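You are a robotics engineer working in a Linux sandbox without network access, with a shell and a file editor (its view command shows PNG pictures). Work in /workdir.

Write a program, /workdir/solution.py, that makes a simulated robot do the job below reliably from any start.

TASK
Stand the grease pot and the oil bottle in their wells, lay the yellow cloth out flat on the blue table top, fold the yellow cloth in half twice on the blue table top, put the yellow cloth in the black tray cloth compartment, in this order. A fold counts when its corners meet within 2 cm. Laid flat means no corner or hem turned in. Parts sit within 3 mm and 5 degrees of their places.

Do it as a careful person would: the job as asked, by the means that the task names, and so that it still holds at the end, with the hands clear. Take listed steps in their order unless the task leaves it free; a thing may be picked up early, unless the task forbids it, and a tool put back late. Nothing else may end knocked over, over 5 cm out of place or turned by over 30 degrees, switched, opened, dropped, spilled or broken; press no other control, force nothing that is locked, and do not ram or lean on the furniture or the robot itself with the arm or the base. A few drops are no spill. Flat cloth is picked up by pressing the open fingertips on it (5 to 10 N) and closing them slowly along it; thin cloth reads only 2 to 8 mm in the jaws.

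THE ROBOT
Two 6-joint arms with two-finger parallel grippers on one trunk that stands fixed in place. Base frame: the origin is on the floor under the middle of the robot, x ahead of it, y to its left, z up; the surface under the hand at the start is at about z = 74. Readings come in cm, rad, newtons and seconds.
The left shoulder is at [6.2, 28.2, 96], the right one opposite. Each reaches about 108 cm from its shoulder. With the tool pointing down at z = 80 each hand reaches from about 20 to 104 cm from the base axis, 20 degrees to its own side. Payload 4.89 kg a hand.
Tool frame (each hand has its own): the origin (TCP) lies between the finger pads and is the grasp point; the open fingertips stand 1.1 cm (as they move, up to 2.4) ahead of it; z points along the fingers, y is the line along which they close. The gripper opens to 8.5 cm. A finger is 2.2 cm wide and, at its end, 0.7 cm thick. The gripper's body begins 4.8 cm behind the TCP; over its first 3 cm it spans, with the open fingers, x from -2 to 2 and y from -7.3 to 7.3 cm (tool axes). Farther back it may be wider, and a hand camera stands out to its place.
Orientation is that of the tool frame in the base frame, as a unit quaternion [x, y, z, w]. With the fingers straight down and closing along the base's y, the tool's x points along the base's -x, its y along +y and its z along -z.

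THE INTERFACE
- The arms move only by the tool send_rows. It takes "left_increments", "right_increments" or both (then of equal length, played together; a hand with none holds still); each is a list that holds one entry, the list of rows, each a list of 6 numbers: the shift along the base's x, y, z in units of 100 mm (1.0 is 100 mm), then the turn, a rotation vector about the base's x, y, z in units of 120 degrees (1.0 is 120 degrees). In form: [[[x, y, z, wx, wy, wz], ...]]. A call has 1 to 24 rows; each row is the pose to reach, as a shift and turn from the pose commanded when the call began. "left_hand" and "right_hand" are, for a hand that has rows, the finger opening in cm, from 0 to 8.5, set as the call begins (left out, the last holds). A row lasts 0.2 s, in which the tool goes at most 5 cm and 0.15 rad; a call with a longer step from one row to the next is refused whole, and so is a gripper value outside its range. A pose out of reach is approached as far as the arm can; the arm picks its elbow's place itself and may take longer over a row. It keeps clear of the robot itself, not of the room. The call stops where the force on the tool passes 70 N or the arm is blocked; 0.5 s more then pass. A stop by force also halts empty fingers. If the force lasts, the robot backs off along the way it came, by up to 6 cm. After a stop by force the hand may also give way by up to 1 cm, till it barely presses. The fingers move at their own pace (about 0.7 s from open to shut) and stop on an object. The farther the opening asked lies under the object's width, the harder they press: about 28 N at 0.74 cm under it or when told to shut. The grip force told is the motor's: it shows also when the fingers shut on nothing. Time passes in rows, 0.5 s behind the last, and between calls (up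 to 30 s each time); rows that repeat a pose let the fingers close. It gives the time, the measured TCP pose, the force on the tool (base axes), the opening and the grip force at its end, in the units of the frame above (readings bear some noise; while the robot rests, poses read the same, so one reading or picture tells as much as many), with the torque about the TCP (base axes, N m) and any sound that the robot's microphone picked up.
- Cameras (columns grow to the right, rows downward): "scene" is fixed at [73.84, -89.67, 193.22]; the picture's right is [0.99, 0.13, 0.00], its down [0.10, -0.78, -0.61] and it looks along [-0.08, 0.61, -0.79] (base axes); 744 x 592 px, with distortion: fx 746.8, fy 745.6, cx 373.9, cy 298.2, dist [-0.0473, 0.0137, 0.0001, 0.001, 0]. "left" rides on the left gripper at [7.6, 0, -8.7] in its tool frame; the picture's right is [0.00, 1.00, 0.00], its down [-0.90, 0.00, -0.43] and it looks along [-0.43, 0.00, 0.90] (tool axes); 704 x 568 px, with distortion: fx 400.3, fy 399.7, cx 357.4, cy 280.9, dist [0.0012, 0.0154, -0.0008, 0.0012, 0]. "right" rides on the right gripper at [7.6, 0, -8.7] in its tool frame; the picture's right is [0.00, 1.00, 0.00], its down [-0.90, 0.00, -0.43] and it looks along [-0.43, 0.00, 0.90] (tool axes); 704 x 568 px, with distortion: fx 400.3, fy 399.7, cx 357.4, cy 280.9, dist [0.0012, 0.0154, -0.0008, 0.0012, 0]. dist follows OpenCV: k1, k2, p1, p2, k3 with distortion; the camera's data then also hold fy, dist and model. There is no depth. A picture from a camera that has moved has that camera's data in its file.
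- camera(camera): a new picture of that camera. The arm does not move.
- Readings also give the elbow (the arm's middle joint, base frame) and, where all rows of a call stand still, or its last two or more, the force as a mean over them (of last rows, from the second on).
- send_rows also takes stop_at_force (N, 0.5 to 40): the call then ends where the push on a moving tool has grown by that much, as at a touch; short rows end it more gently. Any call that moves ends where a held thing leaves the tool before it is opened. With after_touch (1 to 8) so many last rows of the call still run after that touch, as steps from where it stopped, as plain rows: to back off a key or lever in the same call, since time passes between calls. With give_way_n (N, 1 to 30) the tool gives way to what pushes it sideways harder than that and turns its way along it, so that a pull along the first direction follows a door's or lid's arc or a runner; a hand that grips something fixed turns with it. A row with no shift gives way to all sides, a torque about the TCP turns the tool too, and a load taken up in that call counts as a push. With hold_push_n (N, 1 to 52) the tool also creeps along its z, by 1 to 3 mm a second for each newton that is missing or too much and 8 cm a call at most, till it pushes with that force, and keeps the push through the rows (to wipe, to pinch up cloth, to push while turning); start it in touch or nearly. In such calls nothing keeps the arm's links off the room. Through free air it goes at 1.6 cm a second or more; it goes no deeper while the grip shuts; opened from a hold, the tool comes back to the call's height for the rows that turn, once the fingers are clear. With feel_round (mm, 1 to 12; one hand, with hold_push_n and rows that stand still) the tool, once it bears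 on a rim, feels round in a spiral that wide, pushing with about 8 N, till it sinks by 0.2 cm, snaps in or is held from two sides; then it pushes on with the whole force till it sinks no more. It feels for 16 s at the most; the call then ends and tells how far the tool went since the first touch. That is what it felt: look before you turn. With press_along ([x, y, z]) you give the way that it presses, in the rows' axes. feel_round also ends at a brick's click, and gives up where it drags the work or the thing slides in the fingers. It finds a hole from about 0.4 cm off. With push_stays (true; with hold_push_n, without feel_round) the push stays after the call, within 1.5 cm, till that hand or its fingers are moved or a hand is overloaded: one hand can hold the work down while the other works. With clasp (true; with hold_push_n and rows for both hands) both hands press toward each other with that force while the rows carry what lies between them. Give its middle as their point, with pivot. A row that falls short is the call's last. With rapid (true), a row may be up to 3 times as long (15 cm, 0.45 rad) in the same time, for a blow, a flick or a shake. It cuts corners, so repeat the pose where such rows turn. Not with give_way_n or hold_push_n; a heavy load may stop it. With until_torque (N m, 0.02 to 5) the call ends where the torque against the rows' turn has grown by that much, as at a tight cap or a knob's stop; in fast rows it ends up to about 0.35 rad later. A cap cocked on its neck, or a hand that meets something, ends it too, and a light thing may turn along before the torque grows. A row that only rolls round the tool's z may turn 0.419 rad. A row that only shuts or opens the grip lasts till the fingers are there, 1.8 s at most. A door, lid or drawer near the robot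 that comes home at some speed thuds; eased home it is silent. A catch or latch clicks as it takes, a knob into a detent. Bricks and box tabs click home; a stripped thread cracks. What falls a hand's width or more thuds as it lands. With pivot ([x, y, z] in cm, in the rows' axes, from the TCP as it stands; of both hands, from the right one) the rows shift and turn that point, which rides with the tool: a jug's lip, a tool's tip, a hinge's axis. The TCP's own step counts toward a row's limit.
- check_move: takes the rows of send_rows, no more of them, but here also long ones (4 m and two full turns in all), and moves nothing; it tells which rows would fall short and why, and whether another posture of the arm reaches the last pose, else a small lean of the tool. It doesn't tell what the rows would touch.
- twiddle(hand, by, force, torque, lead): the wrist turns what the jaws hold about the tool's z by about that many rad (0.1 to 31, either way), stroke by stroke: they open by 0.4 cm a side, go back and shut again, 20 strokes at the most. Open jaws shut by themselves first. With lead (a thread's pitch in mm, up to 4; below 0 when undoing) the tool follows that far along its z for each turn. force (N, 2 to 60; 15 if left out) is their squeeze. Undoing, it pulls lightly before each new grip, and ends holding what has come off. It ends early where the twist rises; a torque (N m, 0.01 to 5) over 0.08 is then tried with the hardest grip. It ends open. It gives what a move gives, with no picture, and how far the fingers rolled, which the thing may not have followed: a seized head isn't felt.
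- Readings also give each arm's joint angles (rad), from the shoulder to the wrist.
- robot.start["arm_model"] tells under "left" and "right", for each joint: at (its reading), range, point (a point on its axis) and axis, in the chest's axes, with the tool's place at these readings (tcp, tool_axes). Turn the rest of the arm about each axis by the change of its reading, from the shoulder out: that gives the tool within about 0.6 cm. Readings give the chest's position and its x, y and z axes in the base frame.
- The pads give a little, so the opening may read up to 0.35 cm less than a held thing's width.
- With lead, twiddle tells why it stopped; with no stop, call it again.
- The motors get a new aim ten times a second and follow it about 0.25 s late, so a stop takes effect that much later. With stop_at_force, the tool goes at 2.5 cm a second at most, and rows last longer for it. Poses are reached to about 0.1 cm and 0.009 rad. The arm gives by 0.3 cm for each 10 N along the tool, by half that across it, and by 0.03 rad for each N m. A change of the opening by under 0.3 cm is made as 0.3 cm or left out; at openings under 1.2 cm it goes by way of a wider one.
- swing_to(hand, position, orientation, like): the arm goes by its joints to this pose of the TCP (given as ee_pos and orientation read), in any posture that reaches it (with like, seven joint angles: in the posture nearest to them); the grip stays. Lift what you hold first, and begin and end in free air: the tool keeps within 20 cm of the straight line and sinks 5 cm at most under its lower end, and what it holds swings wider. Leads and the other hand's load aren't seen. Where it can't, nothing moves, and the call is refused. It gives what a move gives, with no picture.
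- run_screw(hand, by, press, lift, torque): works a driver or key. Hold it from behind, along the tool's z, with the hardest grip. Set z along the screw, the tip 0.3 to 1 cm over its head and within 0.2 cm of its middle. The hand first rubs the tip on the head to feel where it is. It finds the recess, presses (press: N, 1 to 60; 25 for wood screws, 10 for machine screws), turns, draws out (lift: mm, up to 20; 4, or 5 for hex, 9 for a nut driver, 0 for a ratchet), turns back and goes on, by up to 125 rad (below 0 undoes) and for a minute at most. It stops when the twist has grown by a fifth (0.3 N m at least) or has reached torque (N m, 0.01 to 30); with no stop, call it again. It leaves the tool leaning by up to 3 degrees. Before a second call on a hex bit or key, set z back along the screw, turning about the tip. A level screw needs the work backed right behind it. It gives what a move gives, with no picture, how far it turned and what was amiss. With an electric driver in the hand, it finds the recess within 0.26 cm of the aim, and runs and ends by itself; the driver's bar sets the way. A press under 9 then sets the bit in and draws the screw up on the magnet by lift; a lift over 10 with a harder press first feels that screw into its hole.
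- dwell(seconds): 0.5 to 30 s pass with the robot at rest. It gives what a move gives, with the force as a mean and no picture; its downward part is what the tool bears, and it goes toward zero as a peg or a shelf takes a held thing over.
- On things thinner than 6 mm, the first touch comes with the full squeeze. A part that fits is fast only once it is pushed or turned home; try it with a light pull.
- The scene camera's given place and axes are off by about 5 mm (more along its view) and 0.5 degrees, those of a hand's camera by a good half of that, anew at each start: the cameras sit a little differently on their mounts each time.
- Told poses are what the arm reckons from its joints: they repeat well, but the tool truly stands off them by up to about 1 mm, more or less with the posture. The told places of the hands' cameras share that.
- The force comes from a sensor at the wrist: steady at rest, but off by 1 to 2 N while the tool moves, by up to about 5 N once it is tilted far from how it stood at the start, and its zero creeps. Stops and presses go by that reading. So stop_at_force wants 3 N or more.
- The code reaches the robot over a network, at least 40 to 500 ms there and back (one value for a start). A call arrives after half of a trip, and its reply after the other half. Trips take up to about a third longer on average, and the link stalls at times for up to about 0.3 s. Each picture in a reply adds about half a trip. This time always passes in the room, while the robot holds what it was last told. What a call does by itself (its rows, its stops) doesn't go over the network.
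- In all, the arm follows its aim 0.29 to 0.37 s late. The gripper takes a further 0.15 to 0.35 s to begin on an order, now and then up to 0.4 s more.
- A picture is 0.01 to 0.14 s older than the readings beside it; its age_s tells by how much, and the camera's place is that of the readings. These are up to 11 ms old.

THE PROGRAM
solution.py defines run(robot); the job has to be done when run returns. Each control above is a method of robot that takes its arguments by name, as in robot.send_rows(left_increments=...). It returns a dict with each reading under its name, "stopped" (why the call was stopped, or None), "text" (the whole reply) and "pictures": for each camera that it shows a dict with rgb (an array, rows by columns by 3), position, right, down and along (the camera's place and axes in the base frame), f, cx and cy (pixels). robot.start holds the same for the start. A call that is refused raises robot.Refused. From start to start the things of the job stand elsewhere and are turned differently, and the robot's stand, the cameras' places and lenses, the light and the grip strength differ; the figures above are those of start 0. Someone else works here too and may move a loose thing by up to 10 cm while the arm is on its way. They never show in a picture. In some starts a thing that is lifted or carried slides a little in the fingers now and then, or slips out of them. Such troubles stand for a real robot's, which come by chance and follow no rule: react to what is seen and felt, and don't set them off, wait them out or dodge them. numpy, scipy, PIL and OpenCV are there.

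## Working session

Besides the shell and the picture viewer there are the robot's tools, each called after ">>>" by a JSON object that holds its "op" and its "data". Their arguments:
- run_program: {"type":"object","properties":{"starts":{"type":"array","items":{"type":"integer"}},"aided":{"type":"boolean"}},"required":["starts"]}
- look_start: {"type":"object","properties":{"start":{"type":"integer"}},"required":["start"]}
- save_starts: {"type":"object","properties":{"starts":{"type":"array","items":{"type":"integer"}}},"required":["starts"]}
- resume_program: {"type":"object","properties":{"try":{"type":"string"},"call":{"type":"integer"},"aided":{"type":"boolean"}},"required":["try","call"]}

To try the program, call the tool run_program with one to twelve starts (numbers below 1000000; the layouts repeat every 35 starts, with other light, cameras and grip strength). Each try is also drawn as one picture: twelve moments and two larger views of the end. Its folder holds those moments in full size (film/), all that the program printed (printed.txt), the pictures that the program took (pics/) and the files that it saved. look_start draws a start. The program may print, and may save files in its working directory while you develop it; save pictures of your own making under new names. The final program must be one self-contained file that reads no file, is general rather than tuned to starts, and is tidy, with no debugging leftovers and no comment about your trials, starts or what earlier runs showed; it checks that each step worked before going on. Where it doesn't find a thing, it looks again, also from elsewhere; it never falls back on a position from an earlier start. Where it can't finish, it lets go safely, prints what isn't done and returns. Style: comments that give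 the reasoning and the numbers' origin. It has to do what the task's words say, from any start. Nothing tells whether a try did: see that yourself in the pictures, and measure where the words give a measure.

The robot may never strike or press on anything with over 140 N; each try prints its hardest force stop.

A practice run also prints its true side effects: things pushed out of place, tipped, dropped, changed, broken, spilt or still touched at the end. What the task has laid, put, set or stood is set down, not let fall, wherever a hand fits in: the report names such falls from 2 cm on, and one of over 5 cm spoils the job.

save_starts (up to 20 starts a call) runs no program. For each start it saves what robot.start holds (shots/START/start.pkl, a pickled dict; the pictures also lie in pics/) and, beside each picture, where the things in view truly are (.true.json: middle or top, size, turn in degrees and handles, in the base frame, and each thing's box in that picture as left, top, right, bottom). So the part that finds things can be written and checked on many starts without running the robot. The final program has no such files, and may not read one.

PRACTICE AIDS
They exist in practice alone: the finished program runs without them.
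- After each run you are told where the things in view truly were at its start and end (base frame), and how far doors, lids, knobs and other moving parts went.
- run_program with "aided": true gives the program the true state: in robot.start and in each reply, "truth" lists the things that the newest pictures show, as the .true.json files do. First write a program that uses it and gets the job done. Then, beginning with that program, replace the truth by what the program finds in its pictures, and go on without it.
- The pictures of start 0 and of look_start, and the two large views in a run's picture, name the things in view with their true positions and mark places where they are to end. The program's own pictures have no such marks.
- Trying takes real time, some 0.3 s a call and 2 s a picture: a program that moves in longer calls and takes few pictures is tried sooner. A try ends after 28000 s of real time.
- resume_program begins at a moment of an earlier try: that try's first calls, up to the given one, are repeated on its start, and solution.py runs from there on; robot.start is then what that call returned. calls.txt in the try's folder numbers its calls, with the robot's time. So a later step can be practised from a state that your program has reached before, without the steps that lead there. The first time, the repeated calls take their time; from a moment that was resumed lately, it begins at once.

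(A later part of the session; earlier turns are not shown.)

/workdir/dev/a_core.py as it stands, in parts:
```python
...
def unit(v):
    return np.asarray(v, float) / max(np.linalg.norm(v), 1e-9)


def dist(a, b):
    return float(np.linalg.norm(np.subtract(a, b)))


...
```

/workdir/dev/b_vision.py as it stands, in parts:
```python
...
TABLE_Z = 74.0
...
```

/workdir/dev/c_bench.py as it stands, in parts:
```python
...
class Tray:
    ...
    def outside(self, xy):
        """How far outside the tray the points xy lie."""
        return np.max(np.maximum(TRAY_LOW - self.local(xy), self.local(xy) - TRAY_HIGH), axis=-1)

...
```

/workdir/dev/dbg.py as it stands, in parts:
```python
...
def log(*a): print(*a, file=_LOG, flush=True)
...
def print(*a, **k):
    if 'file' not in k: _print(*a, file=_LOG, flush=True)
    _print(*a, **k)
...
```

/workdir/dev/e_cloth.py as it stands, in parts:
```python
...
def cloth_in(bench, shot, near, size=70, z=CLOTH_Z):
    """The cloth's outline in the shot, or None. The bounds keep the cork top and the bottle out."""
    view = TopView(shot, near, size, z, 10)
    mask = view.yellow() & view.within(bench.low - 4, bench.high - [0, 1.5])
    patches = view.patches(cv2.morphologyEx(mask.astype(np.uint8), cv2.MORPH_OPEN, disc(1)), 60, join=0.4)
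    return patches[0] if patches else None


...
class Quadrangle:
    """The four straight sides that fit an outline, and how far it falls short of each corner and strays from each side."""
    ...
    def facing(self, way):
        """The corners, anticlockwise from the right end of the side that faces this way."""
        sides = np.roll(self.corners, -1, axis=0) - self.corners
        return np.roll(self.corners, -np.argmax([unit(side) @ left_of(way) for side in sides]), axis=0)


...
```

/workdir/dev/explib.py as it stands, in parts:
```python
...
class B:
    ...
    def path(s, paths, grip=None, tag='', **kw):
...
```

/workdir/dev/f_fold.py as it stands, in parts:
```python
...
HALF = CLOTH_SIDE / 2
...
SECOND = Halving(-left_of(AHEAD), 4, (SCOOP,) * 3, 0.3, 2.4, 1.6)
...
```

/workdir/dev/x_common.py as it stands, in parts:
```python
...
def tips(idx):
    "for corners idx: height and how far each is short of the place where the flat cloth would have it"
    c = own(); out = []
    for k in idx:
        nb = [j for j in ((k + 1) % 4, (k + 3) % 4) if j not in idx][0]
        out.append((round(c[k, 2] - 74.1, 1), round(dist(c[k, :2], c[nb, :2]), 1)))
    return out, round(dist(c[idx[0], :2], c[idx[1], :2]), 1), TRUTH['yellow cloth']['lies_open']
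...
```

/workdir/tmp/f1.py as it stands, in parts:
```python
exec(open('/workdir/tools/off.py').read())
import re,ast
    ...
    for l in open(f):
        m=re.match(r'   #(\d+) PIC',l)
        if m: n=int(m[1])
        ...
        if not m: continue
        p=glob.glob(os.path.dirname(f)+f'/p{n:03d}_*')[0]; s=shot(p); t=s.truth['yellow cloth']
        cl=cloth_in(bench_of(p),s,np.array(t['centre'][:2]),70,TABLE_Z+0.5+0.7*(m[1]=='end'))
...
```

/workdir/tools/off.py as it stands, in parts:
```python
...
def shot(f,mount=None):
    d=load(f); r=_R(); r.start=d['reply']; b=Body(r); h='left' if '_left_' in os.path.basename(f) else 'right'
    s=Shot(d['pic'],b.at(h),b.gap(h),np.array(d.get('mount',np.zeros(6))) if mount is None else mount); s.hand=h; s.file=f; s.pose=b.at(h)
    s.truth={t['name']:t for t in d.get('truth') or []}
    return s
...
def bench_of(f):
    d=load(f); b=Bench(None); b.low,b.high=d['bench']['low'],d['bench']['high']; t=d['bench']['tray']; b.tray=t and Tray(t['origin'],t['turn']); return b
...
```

```bash
cd /workdir && cat > tmp/q1.py <<'E'
import glob,re
for f in sorted(glob.glob('/workdir/runs/068_*/log.txt')+glob.glob('/workdir/runs/072_*/log.txt')):
    L=open(f).read().split('\n'); n=0; n0=None; tips={}; op=None; out=[]; lays=0; att=1
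    for i,l in enumerate(L):
        m=re.match(r'   #(\d+) ',l)
        if m: n=int(m[1])
        m=re.search(r'PIC .*\]\], ([0-9.]+), ',l)
        if m: op=m[1]
        if l.startswith('Attempt'): att+=1; lays=0
        if l.startswith('CLOTH'): lays+=1
        if l.startswith('ROOM'): n0=n; tips={}
        m=re.match(r'TIP (\d) (\S+) (\S+)',l)
        if m: tips[m[1]]=(float(m[2]),float(m[3]))
        if l.startswith('QUAD') and n0 is not None:
            v=[float(x) for x in re.findall(r'-?\d+\.?\d*',l.split('ridges')[0])]
            s,mi,de=v[1:5],v[5:9],v[9:13]; sh=[31.4-x for x in s]
            ok=L[i+1].startswith('FLAT DONE')
            bad=[f'{k}:{t[0]:.1f}/{t[1]:.1f}' for k,t in tips.items() if t[0]>0.6 or t[1]>0.75]
            print(f.split('/')[3].replace('_start',' '),f'a{att} L{lays-1} {n0}+{n-n0}','OK ' if ok else 'REJ',op,f'mi{max(mi)} de{max(de)} sh{max(sh):.1f}/{max(sh[0]+sh[2],sh[1]+sh[3]):.1f}',*bad,'|',*[x[2:] for x in l.split('ridges')[1].split()[1:]])
            n0=None
E
grep -n "^CLOTH_SIDE" dev/e_cloth.py; python3 tmp/q1.py
```

```text
7:CLOTH_SIDE = 31.3  # as it lies, from top views
068 811 a1 L2 117+56 REJ 0.96 mi0.2 de0.4 sh1.6/2.8 | 0.6/1.3 0.6/1.1 0.3/0.7 0.5/0.5
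068 811 a1 L3 190+18 OK  0.99 mi0.5 de0.4 sh0.4/0.3 | 0.7/0.2 0.2/0.0 0.1/0.0 0.4/0.4
068 811 a2 L2 395+104 REJ 0.98 mi1.1 de0.5 sh1.0/1.0 1:1.0/0.3 3:2.9/0.1 | 1.0/0.2 0.2/0.0 1.9/0.0 0.2/0.0
068 811 a2 L3 526+182 REJ 0.99 mi0.3 de0.3 sh0.7/0.3 3:0.7/0.6 | 0.2/0.8 0.3/0.4 0.9/0.9 0.0/0.8
068 811 a2 L4 725+38 OK  0.98 mi0.6 de0.5 sh0.3/0.1 | 0.2/0.8 0.6/0.0 0.2/0.0 1.0/0.3
068 815 a1 L1 86+38 OK  0.98 mi0.4 de0.2 sh0.3/0.2 | 0.2/0.1 0.2/0.3 0.4/0.0 0.5/0.3
068 815 a2 L4 345+91 OK  0.99 mi0.5 de0.2 sh0.3/0.1 | 0.8/0.0 0.4/0.0 0.5/0.7 0.1/0.4
068 815 a3 L3 635+65 OK  0.97 mi0.1 de0.3 sh0.7/0.3 | 1.0/0.6 0.3/0.4 0.4/0.6 0.4/0.6
068 822 a1 L3 126+79 OK  1.0 mi0.1 de0.2 sh0.3/0.1 | 0.1/0.0 0.2/0.0 0.3/0.7 0.3/0.0
068 823 a1 L2 114+127 OK  0.98 mi0.1 de0.2 sh0.3/0.3 | 0.3/0.7 0.2/0.1 0.2/0.6 0.7/0.0
068 824 a1 L3 130+18 OK  0.96 mi0.8 de0.6 sh0.9/1.1 | 0.5/1.3 0.5/0.0 0.4/0.0 1.5/1.2
068 824 a2 L2 282+78 REJ 0.97 mi0.5 de0.3 sh1.9/1.2 | 0.5/0.8 0.3/1.3 0.2/0.0 0.5/0.0
068 824 a2 L3 378+144 OK  1.0 mi0.3 de0.2 sh-0.1/-0.4 | 0.1/0.6 0.2/0.8 0.3/0.1 0.4/0.9
068 825 a1 L2 137+78 REJ 0.93 mi0.3 de0.4 sh2.3/2.4 | 0.8/0.7 0.4/0.4 0.7/0.7 0.0/0.0
068 825 a1 L3 232+78 OK  0.99 mi0.7 de0.3 sh0.0/0.0 | 0.2/0.6 0.7/0.0 0.3/0.3 0.4/0.0
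068 825 a2 L3 503+168 OK  0.97 mi0.5 de0.5 sh0.6/0.8 3:0.3/0.9 | 0.2/1.0 0.9/0.0 0.5/0.5 0.2/0.6
068 826 a1 L2 115+112 REJ 0.97 mi0.6 de0.3 sh0.6/1.0 2:1.1/0.2 | 1.1/0.4 1.0/1.1 0.0/0.4 0.2/0.2
068 826 a1 L3 244+168 REJ 0.98 mi0.3 de0.5 sh0.4/0.3 3:1.9/0.0 | 0.2/0.0 0.2/0.0 0.2/0.8 0.3/0.2
068 826 a1 L4 429+38 OK  0.98 mi0.4 de0.1 sh0.9/0.8 | 0.1/0.2 0.3/0.7 0.3/0.0 1.4/0.5
068 826 a2 L3 627+99 OK  0.98 mi0.4 de0.5 sh0.4/0.2 3:0.6/1.1 | 0.7/1.2 0.3/0.0 0.6/0.3 0.2/0.4
068 827 a1 L8 238+89 OK  0.99 mi0.5 de0.4 sh0.0/-0.1 | 0.7/0.4 0.6/0.0 0.3/0.0 0.3/0.0
068 828 a1 L3 197+109 OK  1.0 mi0.5 de0.2 sh0.0/0.0 | 0.6/0.6 0.3/0.5 0.5/0.5 0.4/0.0
068 830 a1 L2 139+18 OK  0.96 mi0.6 de0.4 sh1.1/1.4 | 0.8/1.4 0.9/1.2 0.3/0.0 0.5/0.4
068 838 a1 L2 109+85 OK  0.99 mi0.1 de0.2 sh0.5/0.5 | 0.1/0.0 0.3/0.0 0.0/0.7 0.3/0.8
068 838 a2 L4 404+71 REJ 0.93 mi0.7 de0.6 sh2.2/2.5 | 0.9/-2.4 0.1/0.7 0.5/0.8 0.5/0.1
068 838 a2 L6 526+38 OK  0.99 mi0.6 de0.3 sh0.4/0.2 | 0.2/0.6 0.5/0.0 0.2/0.0 0.2/0.0
072 829 a1 L2 106+56 OK  0.98 mi0.3 de0.3 sh0.8/0.6 | 0.3/0.1 0.1/0.6 0.7/0.8 0.5/0.0
072 831 a1 L1 105+85 OK  0.99 mi0.2 de0.3 sh0.2/-0.0 | 0.4/0.0 0.2/0.1 0.5/0.3 0.5/0.5
072 831 a2 L3 368+163 OK  0.99 mi0.8 de0.3 sh0.2/-0.0 | 0.4/0.7 0.3/0.0 0.8/0.0 0.5/0.6
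072 832 a1 L2 157+56 OK  0.98 mi0.2 de0.2 sh0.7/0.7 | 0.1/0.7 0.1/0.6 0.6/0.3 0.4/0.1
072 832 a2 L4 423+18 OK  0.98 mi0.7 de0.5 sh0.7/1.0 | 1.0/1.1 0.4/0.3 0.3/0.0 1.3/1.3
072 833 a1 L3 143+87 REJ 0.89 mi0.7 de1.3 sh1.4/2.5 2:0.6/2.1 | 0.5/1.4 0.5/0.1 1.9/0.3 1.2/0.8
072 833 a1 L4 247+165 OK  0.99 mi0.3 de0.3 sh0.4/-0.1 | 0.5/0.6 0.1/0.0 0.8/1.0 0.3/0.5
072 834 a1 L2 105+165 OK  0.97 mi0.3 de0.3 sh0.6/0.9 0:0.6/0.8 2:0.2/0.9 | 0.4/0.9 0.2/1.4 0.8/1.0 0.2/0.4
072 834 a2 L4 486+38 REJ 0.96 mi0.5 de0.2 sh1.6/2.4 | 0.8/1.1 0.7/1.2 0.3/0.2 0.7/0.3
072 835 a1 L1 86+110 OK  0.98 mi0.5 de0.5 sh0.5/-0.1 | 0.9/0.4 0.3/0.0 0.4/0.0 0.4/0.1
072 836 a1 L2 180+58 OK  0.97 mi0.4 de0.3 sh0.6/0.4 | 0.6/0.8 0.4/0.0 0.1/0.5 0.3/0.0
072 836 a2 L4 428+112 OK  0.99 mi0.5 de0.2 sh0.2/-0.0 | 0.4/0.0 0.5/0.8 0.2/0.0 0.3/0.5
072 837 a1 L2 133+38 REJ 0.96 mi0.2 de0.3 sh1.6/2.6 | 0.7/1.3 0.5/1.2 0.4/0.6 0.6/0.6
072 837 a1 L3 192+18 REJ 0.95 mi0.5 de0.2 sh1.4/2.1 | 0.8/1.3 0.2/1.7 0.4/0.6 0.7/0.3
072 837 a1 L5 248+181 OK  0.98 mi0.4 de0.3 sh0.1/-0.0 0:0.4/0.8 | 0.2/0.5 0.3/0.6 0.9/0.9 0.1/0.9
072 839 a1 L1 132+58 OK  0.98 mi0.5 de0.3 sh0.5/0.5 | 0.2/0.0 0.3/0.2 0.7/0.1 0.6/0.0
072 840 a1 L1 98+33 OK  0.99 mi0.2 de0.2 sh0.2/-0.1 | 0.1/0.0 0.2/0.1 0.3/0.4 0.2/0.3
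072 840 a2 L4 348+134 OK  0.98 mi0.3 de0.5 sh0.4/-0.1 | 0.3/0.1 0.3/0.0 0.6/0.7 0.3/0.0
072 841 a1 L2 139+108 OK  0.98 mi0.6 de0.2 sh0.2/0.1 3:0.3/1.0 | 0.3/0.2 0.3/1.0 0.5/0.2 0.2/0.6
072 841 a2 L3 434+38 REJ 0.94 mi0.3 de0.3 sh1.6/2.4 | 0.5/0.2 0.2/1.3 0.5/0.0 0.3/0.5
072 842 a1 L3 144+78 REJ 0.96 mi0.4 de0.8 sh1.4/1.5 | 0.6/0.6 0.6/1.3 0.2/0.0 0.9/0.0
072 842 a1 L4 240+179 REJ 0.97 mi1.1 de0.8 sh0.5/0.5 | 0.2/0.7 2.4/0.0 1.3/0.6 0.2/0.5
072 842 a1 L5 437+124 REJ 0.98 mi1.2 de0.8 sh-0.1/-0.2 | 0.3/0.7 0.5/0.8 0.3/0.7 2.4/1.1
```

```bash
cd /workdir && sed -n '/^class Quadrangle/,/^def is_neat/p' dev/e_cloth.py; cat > tmp/a1.py <<'E'
exec(open('/workdir/tools/off.py').read())
import re
R=[]
for f in sorted(glob.glob('/workdir/runs/06[4-8]_*/log.txt')+glob.glob('/workdir/runs/072_*/log.txt')):
    pics=[]
    for l in open(f):
        m=re.match(r'   #(\d+) PIC',l)
        if m: pics.append(int(m[1]))
        if not l.startswith('APART 4') or 'n4' not in l: continue
        v=[float(x) for x in re.findall(r'-?\d+\.?\d*',l[9:].replace('3d',''))]
        p=glob.glob(os.path.dirname(f)+f'/p{pics[-2]:03d}_*')[0]; s=shot(p); t=s.truth['yellow cloth']; b=bench_of(p)
        tray=b.tray.outside(np.array(t['centre'][:2]))<0
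        cl=cloth_in(b,s,np.array(t['centre'][:2]),70,TABLE_Z+0.5+0.7*tray); q=Quadrangle(cl); c=q.facing(SECOND.way)
        k=int(np.argmin(np.linalg.norm(q.corners-c[0],axis=1)))
        ax=np.array([unit(c[0]-c[3]),unit(c[0]-c[1])]); o=(cl.outline-c[0])@ax.T
        R.append((f.split('/')[3].replace('_start',' '),pics[-1],int(tray),*v[:4],round(float(q.missing[k]),1),round(dist(c[1],c[2])-HALF,1),round(dist(c[2],c[3])-HALF,1),*v[4:8]))
pickle.dump(R,open('/workdir/tmp/R.pkl','wb'))
for r in sorted(R,key=lambda r:r[-1]):
    if not r[2]: print(*r[:2],'| s',*r[3:5],'o',*r[5:7],'m',r[7],'sides',*r[8:10],'| true',*r[10:])
E
python3 tmp/a1.py; grep -h "^FOLDED? 2" runs/068_*/log.txt runs/072_*/log.txt | awk '{print $NF}' | sort -n | tail -5 | tr '\n' ' '
```

```text
class Quadrangle:
    """The four straight sides that fit an outline, and how far it falls short of each corner and strays from each side."""

    def __init__(self, patch):
        ring, lines, dents = evenly(patch.outline), [], []
        box = patch.box if cv2.contourArea(patch.box.astype(np.float32), True) > 0 else patch.box[::-1]
        marks = [np.argmin(np.linalg.norm(ring - corner, axis=1)) for corner in box]
        for a, b in zip(marks, np.roll(marks, -1)):
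            points = np.take(ring, np.arange(a, a + max((b - a) % len(ring), 24)), axis=0, mode="wrap")
            points = points[len(points) // 12:-len(points) // 12]
            lines.append(line_through(points))
            dents.append(np.abs((points - lines[-1][0]) @ left_of(lines[-1][1])).max())
        self.corners = np.array([crossing(lines[k - 1], lines[k]) for k in range(4)])  # anticlockwise
        self.middle, self.dents = self.corners.mean(0), np.array(dents)
        self.sides = np.linalg.norm(np.roll(self.corners, -1, axis=0) - self.corners, axis=1)
        self.missing = np.array([max(-patch.depth_of(corner), 0) for corner in self.corners])

    def facing(self, way):
        """The corners, anticlockwise from the right end of the side that faces this way."""
        sides = np.roll(self.corners, -1, axis=0) - self.corners
        return np.roll(self.corners, -np.argmax([unit(side) @ left_of(way) for side in sides]), axis=0)


def is_neat(cloth):
065 810 364 | s 0.3 0.3 o -0.6 -0.7 m 0.3 sides 0.0 0.1 | true 0.5 0.3 1.1 1.1
065 821 325 | s 0.5 1.0 o -0.3 0.2 m 0.2 sides 0.1 0.1 | true 0.8 1.1 0.6 1.2
068 815 221 | s 0.5 0.2 o -0.4 -0.3 m 0.7 sides 0.2 0.3 | true 0.7 0.9 0.8 1.2
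068 822 293 | s 0.0 0.2 o -0.1 -0.6 m 0.3 sides 0.2 0.5 | true 0.8 0.8 0.8 1.2
068 815 524 | s 1.1 0.2 o -0.6 -0.2 m 0.8 sides 0.4 0.5 | true 0.7 1.0 0.9 1.3
072 833 500 | s 0.6 1.0 o -0.4 -0.0 m 0.5 sides 0.1 0.5 | true 0.6 0.9 1.1 1.3
072 841 335 | s 0.8 1.2 o 0.2 -0.2 m 0.6 sides -0.0 0.5 | true 0.9 1.0 0.7 1.3
068 824 611 | s 1.5 1.5 o 0.7 -0.4 m 0.9 sides -0.1 0.4 | true 1.3 0.4 0.6 1.4
068 824 622 | s 1.4 0.3 o 0.2 -0.4 m 0.8 sides 0.1 0.4 | true 1.3 0.3 0.4 1.4
068 827 415 | s 0.2 0.9 o 0.2 0.2 m 0.3 sides 0.1 0.4 | true 1.3 0.8 0.8 1.5
068 838 282 | s 0.3 0.2 o -1.5 0.0 m 0.5 sides 0.2 -0.1 | true 0.6 1.2 0.8 1.5
072 829 250 | s 0.2 0.2 o -0.9 -0.2 m 0.5 sides 0.2 0.4 | true 0.4 1.2 1.0 1.5
072 834 358 | s 1.1 0.4 o 1.4 -0.2 m 1.1 sides -0.5 0.8 | true 1.0 1.5 0.5 1.5
068 811 852 | s 0.2 0.2 o -0.6 -0.5 m 0.9 sides -0.2 0.9 | true 1.1 0.4 1.1 1.6
072 839 289 | s 1.2 0.2 o 1.6 -0.2 m 0.7 sides 0.7 0.6 | true 1.6 1.1 0.7 1.6
072 840 219 | s 1.2 0.3 o 1.4 0.1 m 1.2 sides 0.2 0.3 | true 1.4 0.6 0.9 1.6
065 818 314 | s 1.4 0.3 o -0.1 0.3 m 0.3 sides 0.1 -0.1 | true 1.1 0.9 1.1 1.7
068 826 814 | s 1.1 0.3 o -0.2 -0.4 m 1.0 sides -0.0 0.4 | true 1.5 0.8 0.5 1.8
068 830 246 | s 0.1 0.0 o -0.6 -0.1 m 0.4 sides 0.6 0.8 | true 0.5 1.8 0.5 1.8
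072 839 278 | s 1.2 0.2 o 1.8 -0.3 m 0.8 sides 0.6 0.6 | true 1.8 1.1 0.6 1.8
068 823 329 | s 0.1 0.2 o -0.6 -0.8 m 0.3 sides 0.4 0.1 | true 0.2 1.9 0.4 1.9
068 828 394 | s 0.3 0.2 o -0.4 -0.5 m 0.3 sides 0.3 0.4 | true 0.5 0.9 1.6 1.9
068 838 652 | s 1.2 0.2 o -0.1 -0.4 m 1.0 sides -0.1 0.2 | true 1.2 1.1 1.0 1.9
072 836 327 | s 0.6 1.1 o -0.2 -0.1 m 1.6 sides 0.1 0.4 | true 1.5 1.2 0.4 1.9
065 820 250 | s 0.9 0.7 o 1.8 -0.0 m 0.1 sides 0.8 0.4 | true 2.0 0.5 1.3 2.0
065 820 261 | s 0.0 0.5 o 2.0 -0.1 m 0.1 sides 0.8 0.4 | true 2.0 0.5 1.2 2.0
072 835 284 | s 1.5 0.4 o 0.7 -0.5 m 0.6 sides -0.0 0.5 | true 1.9 0.5 0.8 2.0
065 813 408 | s 0.3 1.5 o -0.3 -0.5 m 0.6 sides 0.1 0.2 | true 0.5 1.0 2.0 2.1
065 820 239 | s 0.1 0.8 o 1.9 -0.0 m 0.2 sides 0.8 0.4 | true 2.1 0.6 1.2 2.1
068 825 398 | s 1.8 0.2 o 0.7 -0.5 m 1.0 sides -0.3 0.7 | true 1.9 1.4 0.8 2.1
068 825 409 | s 1.8 0.3 o 0.6 -0.3 m 1.0 sides -0.3 0.6 | true 1.9 1.5 0.8 2.2
068 811 297 | s 2.5 0.7 o -0.3 -0.4 m 0.7 sides 0.0 0.4 | true 1.5 1.8 1.2 2.3
068 811 308 | s 2.5 0.2 o -0.2 -0.3 m 0.8 sides 0.1 0.4 | true 1.4 1.7 1.3 2.3
068 811 319 | s 0.4 0.2 o -0.1 -0.3 m 0.5 sides 0.1 0.5 | true 1.4 1.6 1.2 2.3
068 825 420 | s 1.9 0.7 o 1.0 -0.3 m 1.0 sides -0.4 0.7 | true 2.0 1.5 0.9 2.3
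0 0 0 0 0 
```

```bash
cd /workdir && cat build.sh && wc -l dev/*.py && cat dev/f_fold.py
```

```text
#!/bin/bash
# build.sh MAIN : development build;  build.sh final : the program itself
cd /workdir
if [ "$1" = final ]; then
  cat dev/0_head.py dev/a_core.py dev/b_vision.py dev/c_bench.py dev/d_parts.py dev/e_cloth.py dev/f_fold.py dev/z_main.py | grep -v '# DEV$' > solution.py
else
  cat dev/0_head.py dev/a_core.py dev/b_vision.py dev/c_bench.py dev/d_parts.py dev/e_cloth.py dev/f_fold.py dev/z_main.py dev/dbg.py "$@" > solution.py
fi
python3 tools/names.py; python3 -c "compile(open('/workdir/solution.py').read(),'s','exec')"
     5 dev/0_head.py
   263 dev/a_core.py
   145 dev/b_vision.py
   230 dev/c_bench.py
   292 dev/d_parts.py
    84 dev/dbg.py
    32 dev/e1.py
    38 dev/e10.py
    37 dev/e11.py
    43 dev/e12.py
    47 dev/e13.py
    22 dev/e14.py
    10 dev/e15.py
    53 dev/e16.py
    11 dev/e17.py
    19 dev/e18.py
    65 dev/e19.py
    29 dev/e2.py
    10 dev/e20.py
    15 dev/e3.py
    25 dev/e4.py
    15 dev/e5.py
    49 dev/e6.py
    98 dev/e7.py
    42 dev/e8.py
    59 dev/e9.py
   602 dev/e_cloth.py
    74 dev/explib.py
   343 dev/f_fold.py
     5 dev/r1.py
    20 dev/r10.py
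     6 dev/r11.py
     5 dev/r12.py
     9 dev/r13.py
    14 dev/r14.py
    33 dev/r15.py
     9 dev/r16.py
    78 dev/r17.py
    35 dev/r2.py
    21 dev/r3.py
    24 dev/r4.py
    14 dev/r5.py
    24 dev/r6.py
    18 dev/r7.py
    21 dev/r8.py
    23 dev/r9.py
    13 dev/t_all.py
    10 dev/t_flat.py
    13 dev/t_one.py
     8 dev/t_parts.py
    46 dev/x2.py
   212 dev/x_common.py
    62 dev/x_more.py
    63 dev/x_new.py
    19 dev/x_vis.py
    62 dev/z_main.py
  3624 total


# ---------------------------------------------------------------------------
# Folding. One side of the cloth is pinched up, carried over in an arc and laid
# on the other side, whose corners the hands look at on the way.
# ---------------------------------------------------------------------------

HALF = CLOTH_SIDE / 2
LAYER = 0.125  # what each layer adds to the height at which the outline is seen


class Halving(NamedTuple):
    """One of the two folds."""
    way: np.ndarray
    layers: int     # afterwards
    pinches: tuple
    least: float    # what the jaws read at least when they hold all the layers
    lag: float      # by how much the lower half is still the longer when the hands look, if it is to end even
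    limit: float    # how far apart the corners may lie


# The corners are to meet within 2 cm, and the height of the layers takes up part of that.
FIRST = Halving(-AHEAD, 2, (PLAIN, LEANING, SCOOP), EMPTY, 0.8, 1.3)
SECOND = Halving(-left_of(AHEAD), 4, (SCOOP,) * 3, 0.3, 2.4, 1.6)


class Carry(NamedTuple):
    """One place on the side that is carried over."""
    start: np.ndarray   # where the edge is pinched
    goal: np.ndarray    # where that place is to lie
    corner: np.ndarray  # next to the goal; the hand looks at it on the way
    aside: np.ndarray   # along the side, towards that corner
    length: float       # of the edge that is halved there


class Fold(NamedTuple):
    carries: dict  # by hand
    grips: dict
    way: np.ndarray
    lean: float    # of the fingers as they let go

    def releases(self, shifts=None):
        """Where the hands let go, if the goals have moved by shifts."""
        places, starts = [], [grip.poses()[1][:2] for grip in self.grips.values()]
        for (hand, carry), start in zip(self.carries.items(), starts):
            places.append(carry.goal + ((start - carry.start) @ carry.aside) * carry.aside
                          - self.grips[hand].pinches[0].holds() * self.way + (shifts[hand] if shifts else 0))
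        # A hem that is pulled taut between two hands would spring back when let go.
        excess = max(dist(places[0], places[-1]) - dist(starts[0], starts[-1]) + 0.1, 0) * unit(places[-1] - places[0])
        return dict(zip(self.carries, (places[0] + excess / 2, places[-1] - excess / 2)))

    def arcs(self, shifts=None):
        """The poses from grip to release. The cloth hangs straight under the fingers, so that it drags nothing along."""
        arcs, low = {}, release_height(self.lean)
        for hand, release in self.releases(shifts).items():
            grip = self.grips[hand].poses()[1]
            top = dist(grip[:2], release) / 2 - 1.5
            stations = [(0.02, 1.8, 0), (0.2, 0.45 * top, 0), (0.46, top, 0), (0.55, top - 0.5, 0.2),
                        (0.8, low + 0.4 * (top - low), 0.8), (0.88, low + 0.24 * (top - low), 0.9), (1, low, 1)]
            arcs[hand] = [within_reach(hand, pose(grip[:2] + share * (release - grip[:2]), TABLE_Z + z, grip[3],
                                                  -leaning * self.lean * self.way)) for share, z, leaning in stations]
        return arcs


def carries_for(cloth, halving):
    """The long side is taken by its ends, where a corner that hung free would curl under.

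    The doubled cloth is stiff enough to be carried by its middle, which leaves its corners uncreased.
    Seen along the second fold's way, these corners are on the right.
    """
    right_goal, left_goal, left, right = Quadrangle(cloth).facing(halving.way)
    aside = unit(right + right_goal - left - left_goal)
    if halving is SECOND:
        goal = (right_goal + left_goal) / 2 + 0.3 * halving.way  # the outermost layer has the longest way round the crease
        return [Carry((right + left) / 2, goal, right_goal, aside, dist(right, right_goal))]
    return [Carry(start - 1.3 * out, goal - 1.3 * out, goal, out, dist(start, goal))
            for start, goal, out in ((right, right_goal, aside), (left, left_goal, -aside))]


def plan_fold(bench, cloth, halving):
    """Which hand takes which place, and how, or None. Leaning at the pinch is bad, and leaning at the release is good."""
    carries, plans = carries_for(cloth, halving), []
    way = unit(sum(carry.goal - carry.start for carry in carries))
    for hands, turns, lean in itertools.product(itertools.permutations(HANDS, len(carries)),
                                                itertools.product((-1, 0, 1), repeat=len(carries)), LEANS):
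        grips = {hand: Grip(hand, carry.start, way, -carry.aside, closing_along(way, turn * np.pi), halving.pinches)
                 for hand, carry, turn in zip(hands, carries, turns)}
        fold = Fold(dict(zip(hands, carries)), grips, way, lean)
        if (all(grip.possible(bench) for grip in grips.values())
                and passable(bench, {hand: grip.poses() for hand, grip in grips.items()}, 0) and passable(bench, fold.arcs(), 0.5)):
            plans.append((sum(6 * abs(grip.poses()[0][4:] @ grip.along) + fold.arcs()[hand][-1][4:] @ way
                              + (towards(grip.yaw) @ grip.along < 0) for hand, grip in grips.items()), fold))
    return min(plans, key=lambda plan: plan[0])[1] if plans else None


def shift_of(shot, carry, way, lag):
    """How far the release has to move. What the shot does not show counts as being in place.

    The pinch drags the cloth along, which shows in the two hems at the corner. And it may have
    taken up less cloth than was meant; then the crease lies too far from that corner.
    """
    axes = np.array([way, carry.aside])

    def rim(z):
        view = TopView(shot, carry.corner - HALF / 2 * way, 30, z, 15)
        cloth = cv2.morphologyEx(view.yellow().astype(np.uint8), cv2.MORPH_OPEN, disc(2))
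        edge = (cloth > cv2.erode(cloth, disc(1))) & (cv2.erode(view.seen.astype(np.uint8), disc(4)) > 0)
        return (view.places[edge] - carry.corner) @ axes.T

    def line(offsets, k, near, within):
        found = offsets[(np.abs(offsets[:, k] - near) < within) & (np.abs(offsets[:, 1 - k] - shift[1 - k] + 2.8) < 1.5), k]
        return np.median(found) if len(found) > 15 else near

    shift, hems = np.zeros(2), rim(CLOTH_Z + 0.1)
    for k in (0, 1, 0):
        shift[k] = line(hems, k, 0, 2.5)
    lower = shift[0] - line(rim(TABLE_Z + 0.8), 0, shift[0] - HALF - 0.8, 4)
    log('SHIFT', shift.round(2), round(2 * lower - carry.length, 2))  # DEV
    return shift @ axes + np.clip(2 * lower - carry.length - lag, 0, 1.3) * way


def carry_over(bench, fold, lag):
    body = bench.body
    body.carry({hand: poses[:-1] for hand, poses in fold.arcs().items()}, speed=1.5)
    arcs = fold.arcs({hand: shift_of(bench.shoot(hand), carry, fold.way, lag) for hand, carry in fold.carries.items()})
    body.carry({hand: poses[-1:] for hand, poses in arcs.items()}, speed=1)
    log('HELD', [(body.gap(h), body.force(h).round(1).tolist()) for h in fold.grips])  # DEV
    let_go_of_hem(body, list(fold.grips), fold.way)


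def find_folded(bench, near, layers, floor=TABLE_Z):
    return find_cloth(bench, near, 38, floor + LAYER * layers)


def is_folded(cloth, layers):
    """Whether the outline is about the rectangle that so many layers make, with no flap turned back on it."""
    if not is_neat(cloth):
        return False
    quad = Quadrangle(cloth)
    excess = np.sort(quad.sides) - [HALF, HALF, 4 * HALF / layers, 4 * HALF / layers]
    log('FOLDED?', layers, excess.round(1), quad.missing.round(1), quad.dents.round(1), 'ridges', len(ridges_of(cloth, 1)), len(ridges_of(cloth, 3.5)))  # DEV
    return np.abs(excess).max() < 1.8 and quad.missing.max() < 1.5 and quad.dents.max() < 1.2 and len(ridges_of(cloth, 3.5)) < 100


def stagger(view, corner, out, along):
    """Next to the corner, how far the innermost edge that shows lies behind the outline.

    A layer's edge is a thin line of shade or light, several times as sharp as the cloth's grain.
    """
    shade = np.log(view.rgb[..., :2].sum(axis=2) + 0.05)
    fine, coarse = (gaussian_filter(shade, np.where(np.abs(out) > 0.7, across, 5)) for across in (0.7, 2.5))
    depth, aside = (corner - view.places) @ out, (corner - view.places) @ along
    sharp, near = np.abs(fine - coarse), (depth < 4.5) & (np.abs(aside - 3) < 2.2)
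    sharp = near & (sharp > max(0.006, 4.5 * np.median(sharp[(depth > 3.5) & (aside > 1.5)])))
    _, labels, stats, _ = cv2.connectedComponentsWithStats(cv2.dilate(sharp.astype(np.uint8), disc(1)))
    lines = sharp & (stats[labels, cv2.CC_STAT_WIDTH if abs(out[0]) > 0.7 else cv2.CC_STAT_HEIGHT] > 1.5 * view.scale)
    cloth = cv2.morphologyEx(view.yellow().astype(np.uint8), cv2.MORPH_OPEN, disc(2)) > 0
    strips = [near & (np.abs(aside - place) < 0.15) for place in np.arange(1.0, 2.7, 0.4)]
    return np.median([depth[lines & strip].max(initial=-9) - depth[cloth & strip].min(initial=9) for strip in strips]) - 0.25


def corners_apart(bench, cloth, halving, k):
    """How far the corners at the k-th end of the open side lie apart: along the fold's way, and across it.

    An upper layer that ends short shows its edge in a close view. One that overhangs hides the others,
    but makes the outline longer by half as much, or wider by as much.
    """
    corners = Quadrangle(cloth).facing(halving.way)
    axes = np.array([unit(corners[k] - corners[3 - k]), unit(corners[k] - corners[k ^ 1])])
    shot = bench.look(bench.nearer(corners[k]), corners[k], 20, heading(-axes.sum(0)))
    view = TopView(shot, corners[k] - 2 * axes.sum(0), 9, cloth.view.z, 20)
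    short = [stagger(view, corners[k], *pair) for pair in (axes, axes[::-1])]
    over = [2 * (dist(corners[k], corners[3 - k]) - HALF - 0.2), dist(corners[k], corners[k ^ 1]) - 4 * HALF / halving.layers - 0.5]
    log('APART', halving.layers, k, np.round(short, 1), np.round(over, 1), true_apart(corners[k], axes))  # DEV
    return np.max([short, over, (0, 0)], axis=0)


def settle_fold(bench, cloth, halving, limit):
    """Smooths the hem where the pinches have turned it up, till the corners meet within limit; gives the outline."""
    way, layers = halving.way, halving.layers
    report(f'carried{layers}', cloth)  # DEV
    apart = dict.fromkeys((0, 1) if halving is FIRST else (0,), np.zeros(2))
    for round_ in range(3):
        if not is_neat(cloth):
            break
        corners = Quadrangle(cloth).facing(way)
        for k, (short, _) in apart.items():
            out, along = unit(corners[k] - corners[3 - k]), unit(corners[k ^ 1] - corners[k])
            if halving is FIRST:
                smooth(bench, corners[k] + 1.05 * along, out, 3.8 + max(short - 1, 0))
            else:
                press_down(bench, corners[k] + (HALF / 2, 2, 4.5)[round_] * along, out)
                if round_ == 0:
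                    report('before4', find_folded(bench, cloth.middle, layers))  # DEV
                    smooth(bench, corners[k] - unit(out - along), unit(out - along), 0, 1.1)
        cloth = find_folded(bench, cloth.middle, layers)
        report(f'smoothed{layers}', cloth)  # DEV
        if is_folded(cloth, layers):
            apart = {k: corners_apart(bench, cloth, halving, k) for k in apart}
            apart = {k: gaps for k, gaps in apart.items() if np.linalg.norm(gaps) > limit}
            if not apart:
                return cloth
    if DEV.get('lenient') and is_neat(cloth): log('REJECT', layers); return cloth  # DEV
    raise Trouble("the corners of a fold do not meet")


def fold_in_half(bench, cloth, halving, leeway):
    """Gives the outline afterwards."""
    for _ in range(3):
        fold = plan_fold(bench, cloth, halving)
        if fold is None:
            raise Trouble("the cloth lies out of reach for folding")
        log('FOLD plan', list(fold.grips), fold.lean, [g.poses()[0][3:].round(2).tolist() for g in fold.grips.values()], [a[-1][4:].round(2).tolist() for a in fold.arcs().values()])  # DEV
        idle = {hand: PARK[hand] for hand in HANDS if hand not in fold.grips and dist(bench.body.at(hand), PARK[hand]) > 1}
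        if idle:
            bench.travel(idle)
        grips = take(bench, cloth, fold.grips, halving.least)
        if grips:
            carry_over(bench, fold._replace(grips=grips), halving.lag)
            cloth = find_folded(bench, cloth.middle + HALF / 2 * fold.way, halving.layers)
            return settle_fold(bench, cloth, halving, halving.limit + leeway)
        cloth = find_folded(bench, cloth.middle, halving.layers // 2)
        if not (unevenness(cloth) <= 1 if halving is FIRST else is_folded(cloth, 2)):
            break
    raise Trouble("the cloth cannot be pinched up for a fold")


# ---------------------------------------------------------------------------
# Putting the packet away. Pinched from above it would open, so one hand pins
# it while the other slides a finger under its folded edge, the nose; by that
# it is drawn over the tray's wall.
# ---------------------------------------------------------------------------

BITE = 3.0  # how far the fingers reach over and under the nose


class Wedge(NamedTuple):
    """The left hand's poses at the packet's nose."""
    nose: np.ndarray
    out: np.ndarray  # the way in which the nose points
    steep: float     # the fingers' lean as they meet the nose
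    lean: float      # and as they grip it
    skew: float      # of the hand to that way
    gap: float = 3.0

    def at(self, inside, z=TABLE_Z, aside=0.0):
        """The pose with the lower finger's outer edge so far under the nose, at height z.

        Laid flat, the 0.7 cm thick finger would trap the nose under its end. So it meets the nose steeply and then tips back.
        """
        lean = np.interp(inside, (0.3, 1.6), (self.steep, self.lean))
        reach, short, back = self.gap / 2 + 0.7, tips_short(self.gap), towards(heading(self.out) + self.skew)
        return pose(self.nose + aside * left_of(self.out) - inside * self.out - (reach * np.cos(lean) + short * np.sin(lean)) * back,
                    z + reach * np.sin(lean) - short * np.cos(lean), closing_along(back, 0), -lean * back)

    def sawing(self, z):
        """Sawing from side to side, the finger works its way under the nose instead of pushing it.

        It goes too far and comes back, which draws out the slack that it has pushed into the lowest layer.
        """
        strokes = [self.at(inside, z, 0.9 * (-1)**k * (0 < k < 12)) for k, inside in enumerate(np.linspace(-0.7, BITE + 1.2, 13))]
        return [self.at(-2, z), *strokes, self.at(BITE, z)]


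def plan_wedge(bench, cloth):
    """The wedge, as flat and as square to the nose as leaves the wrist clear of the bottle, and the pinning hand's pose."""
    quad = Quadrangle(cloth)
    corners = quad.facing(bench.tray.axes[1])
    out = -left_of(unit(corners[1] - corners[0]))
    offsets = cloth.outline - quad.middle
    nose = quad.middle + out * np.max(offsets[np.abs(offsets @ left_of(out)) < 1.5] @ out)
    stances = ((0.85, 0), (0.85, -0.1), (0.85, -0.2), (0.8, -0.2), (0.75, -0.3), (0.7, -0.4))
    for steep, stance, away in itertools.product((0.35, 0.5, 0.7), stances, (0.5, 0.6)):
        wedge = Wedge(nose, out, steep, *stance)
        pin = within_reach("right", pose(nose - 6 * out, TABLE_Z, closing_along(left_of(out), heading(out)), away * out))
        if passable(bench, {"left": [wedge.at(inside) for inside in (-2, 0.3, 1.6, BITE + 1.2)], "right": [pin] * 4}, 0.4):
            return wedge, pin
    raise Trouble("the folded cloth lies out of reach")


def take_by_nose(bench, cloth, wedge, pin):
    """Grips the packet's nose with the left hand; tells whether it holds."""
    body, pin_gap = bench.body, 5.0
    if not hover(bench, cloth, {"right": raised(pin, 10), "left": wedge.at(-4, TABLE_Z + 8)}, {"right": pin_gap, "left": wedge.gap}):
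        return False
    body.move({"right": raised(pin, 3 - tips_short(pin_gap))})
    body.move({"right": raised(pin, -1.5)}, speed=0.5, stop_at_force=4)
    body.stay(["right"], 2, hold_push_n=4, push_stays=True)
    body.move({"left": wedge.at(-2, TABLE_Z + 1)})
    body.move({"left": wedge.at(-2, TABLE_Z - 1)}, speed=0.5, stop_at_force=3)
    body.follow({"left": wedge.sawing(body.at("left")[2] - wedge.at(-2, 0)[2] + 0.05)}, speed=0.5)
    body.picture('left')  # DEV
    # The lower finger stays put as the jaws shut; rising, it would roll the outer layer round the nose.
    down = axes_of(body.at("left"))[:, 1]
    for gap, travel in ((2, 0.5), (1.3, 0.35), (0, 0.45)):
        body.send({"left": [[*map(float, -np.sign(down[2]) * travel * down / 10), 0, 0, 0]] * 2}, {"left": gap})
    log('WEDGED', wedge.steep, wedge.lean, wedge.skew, body.gap('left'), body.squeeze('left'))  # DEV
    body.follow(bench.ways_to({"right": PARK["right"]})[0])
    if holding(body, ["left"]):
        return True
    let_go_of_nose(body, wedge.out)
    return False


def let_go_of_nose(body, out):
    body.set_jaws({"left": 2.5})
    off = body.at("left") + [*(1.5 * out), 0.5, 0, 0, 0]
    backwards = np.r_[-axes_of(off)[:, 2], 0, 0, 0]
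    body.follow({"left": [off, off + 5 * backwards, raised(off + 6 * backwards, 5)]}, speed=1)


def draw_into_tray(bench, wedge):
    """Draws the packet by its raised nose over the wall, with its open corners trailing, and lets go."""
    body, across, tail = bench.body, bench.tray.axes[1], HALF - BITE
    start, back = body.at("left"), towards(heading(across) + wedge.skew)
    flat = np.linalg.norm(start[4:])
    stations = [(-4, 5, flat), (tail - 1.6, 5, flat), (tail + 0.4, 4.5, flat - 0.05), (tail + 2.25, 1.9, 0.7)]  # past the wall, height, lean
    way = [start + [*(0.3 * wedge.out), 1.5, 0, 0, 0], pose(start[:2] + 3 * wedge.out, TABLE_Z + 5, start[3], start[4:])]
    way += [pose(bench.tray.point((0, TRAY_LOW[1] + past)), TABLE_Z + z, closing_along(back, start[3]), -lean * back)
            for past, z, lean in stations]
    log('DRAW room', [round(min(bench.room('left', p) for p in between(a, b, 6)), 1) for a, b in zip([start] + way, way)])  # DEV
    body.carry({"left": way}, speed=1)
    let_go_of_nose(body, across)


def put_away(bench, cloth, leeway):
    for _ in range(3):
        for part in PARTS:  # measures anew where they and the tray stand
            in_well(bench, bench.nearer(bench.tray.origin), part)
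        cloth = find_folded(bench, cloth.middle, 4)
        if not is_folded(cloth, 4):
            break
        wedge, pin = plan_wedge(bench, cloth)
        if take_by_nose(bench, cloth, wedge, pin):
            draw_into_tray(bench, wedge)
            bench.find_tray(bench.nearer(bench.tray.origin))
            cloth = find_folded(bench, bench.tray.origin, 4, TRAY_FLOOR + 0.3)  # the draw has loosened the layers
            log('IN TRAY', bench.tray.local(cloth.outline).min(0).round(1), bench.tray.local(cloth.outline).max(0).round(1)); stack('end')  # DEV
            if (is_folded(cloth, 4) and bench.tray.inside(cloth.outline).min() > -0.2
                    and np.linalg.norm(corners_apart(bench, cloth, SECOND, 0)) < SECOND.limit + leeway):
                return
            break
    raise Trouble("the cloth does not come to lie folded in its compartment")
```

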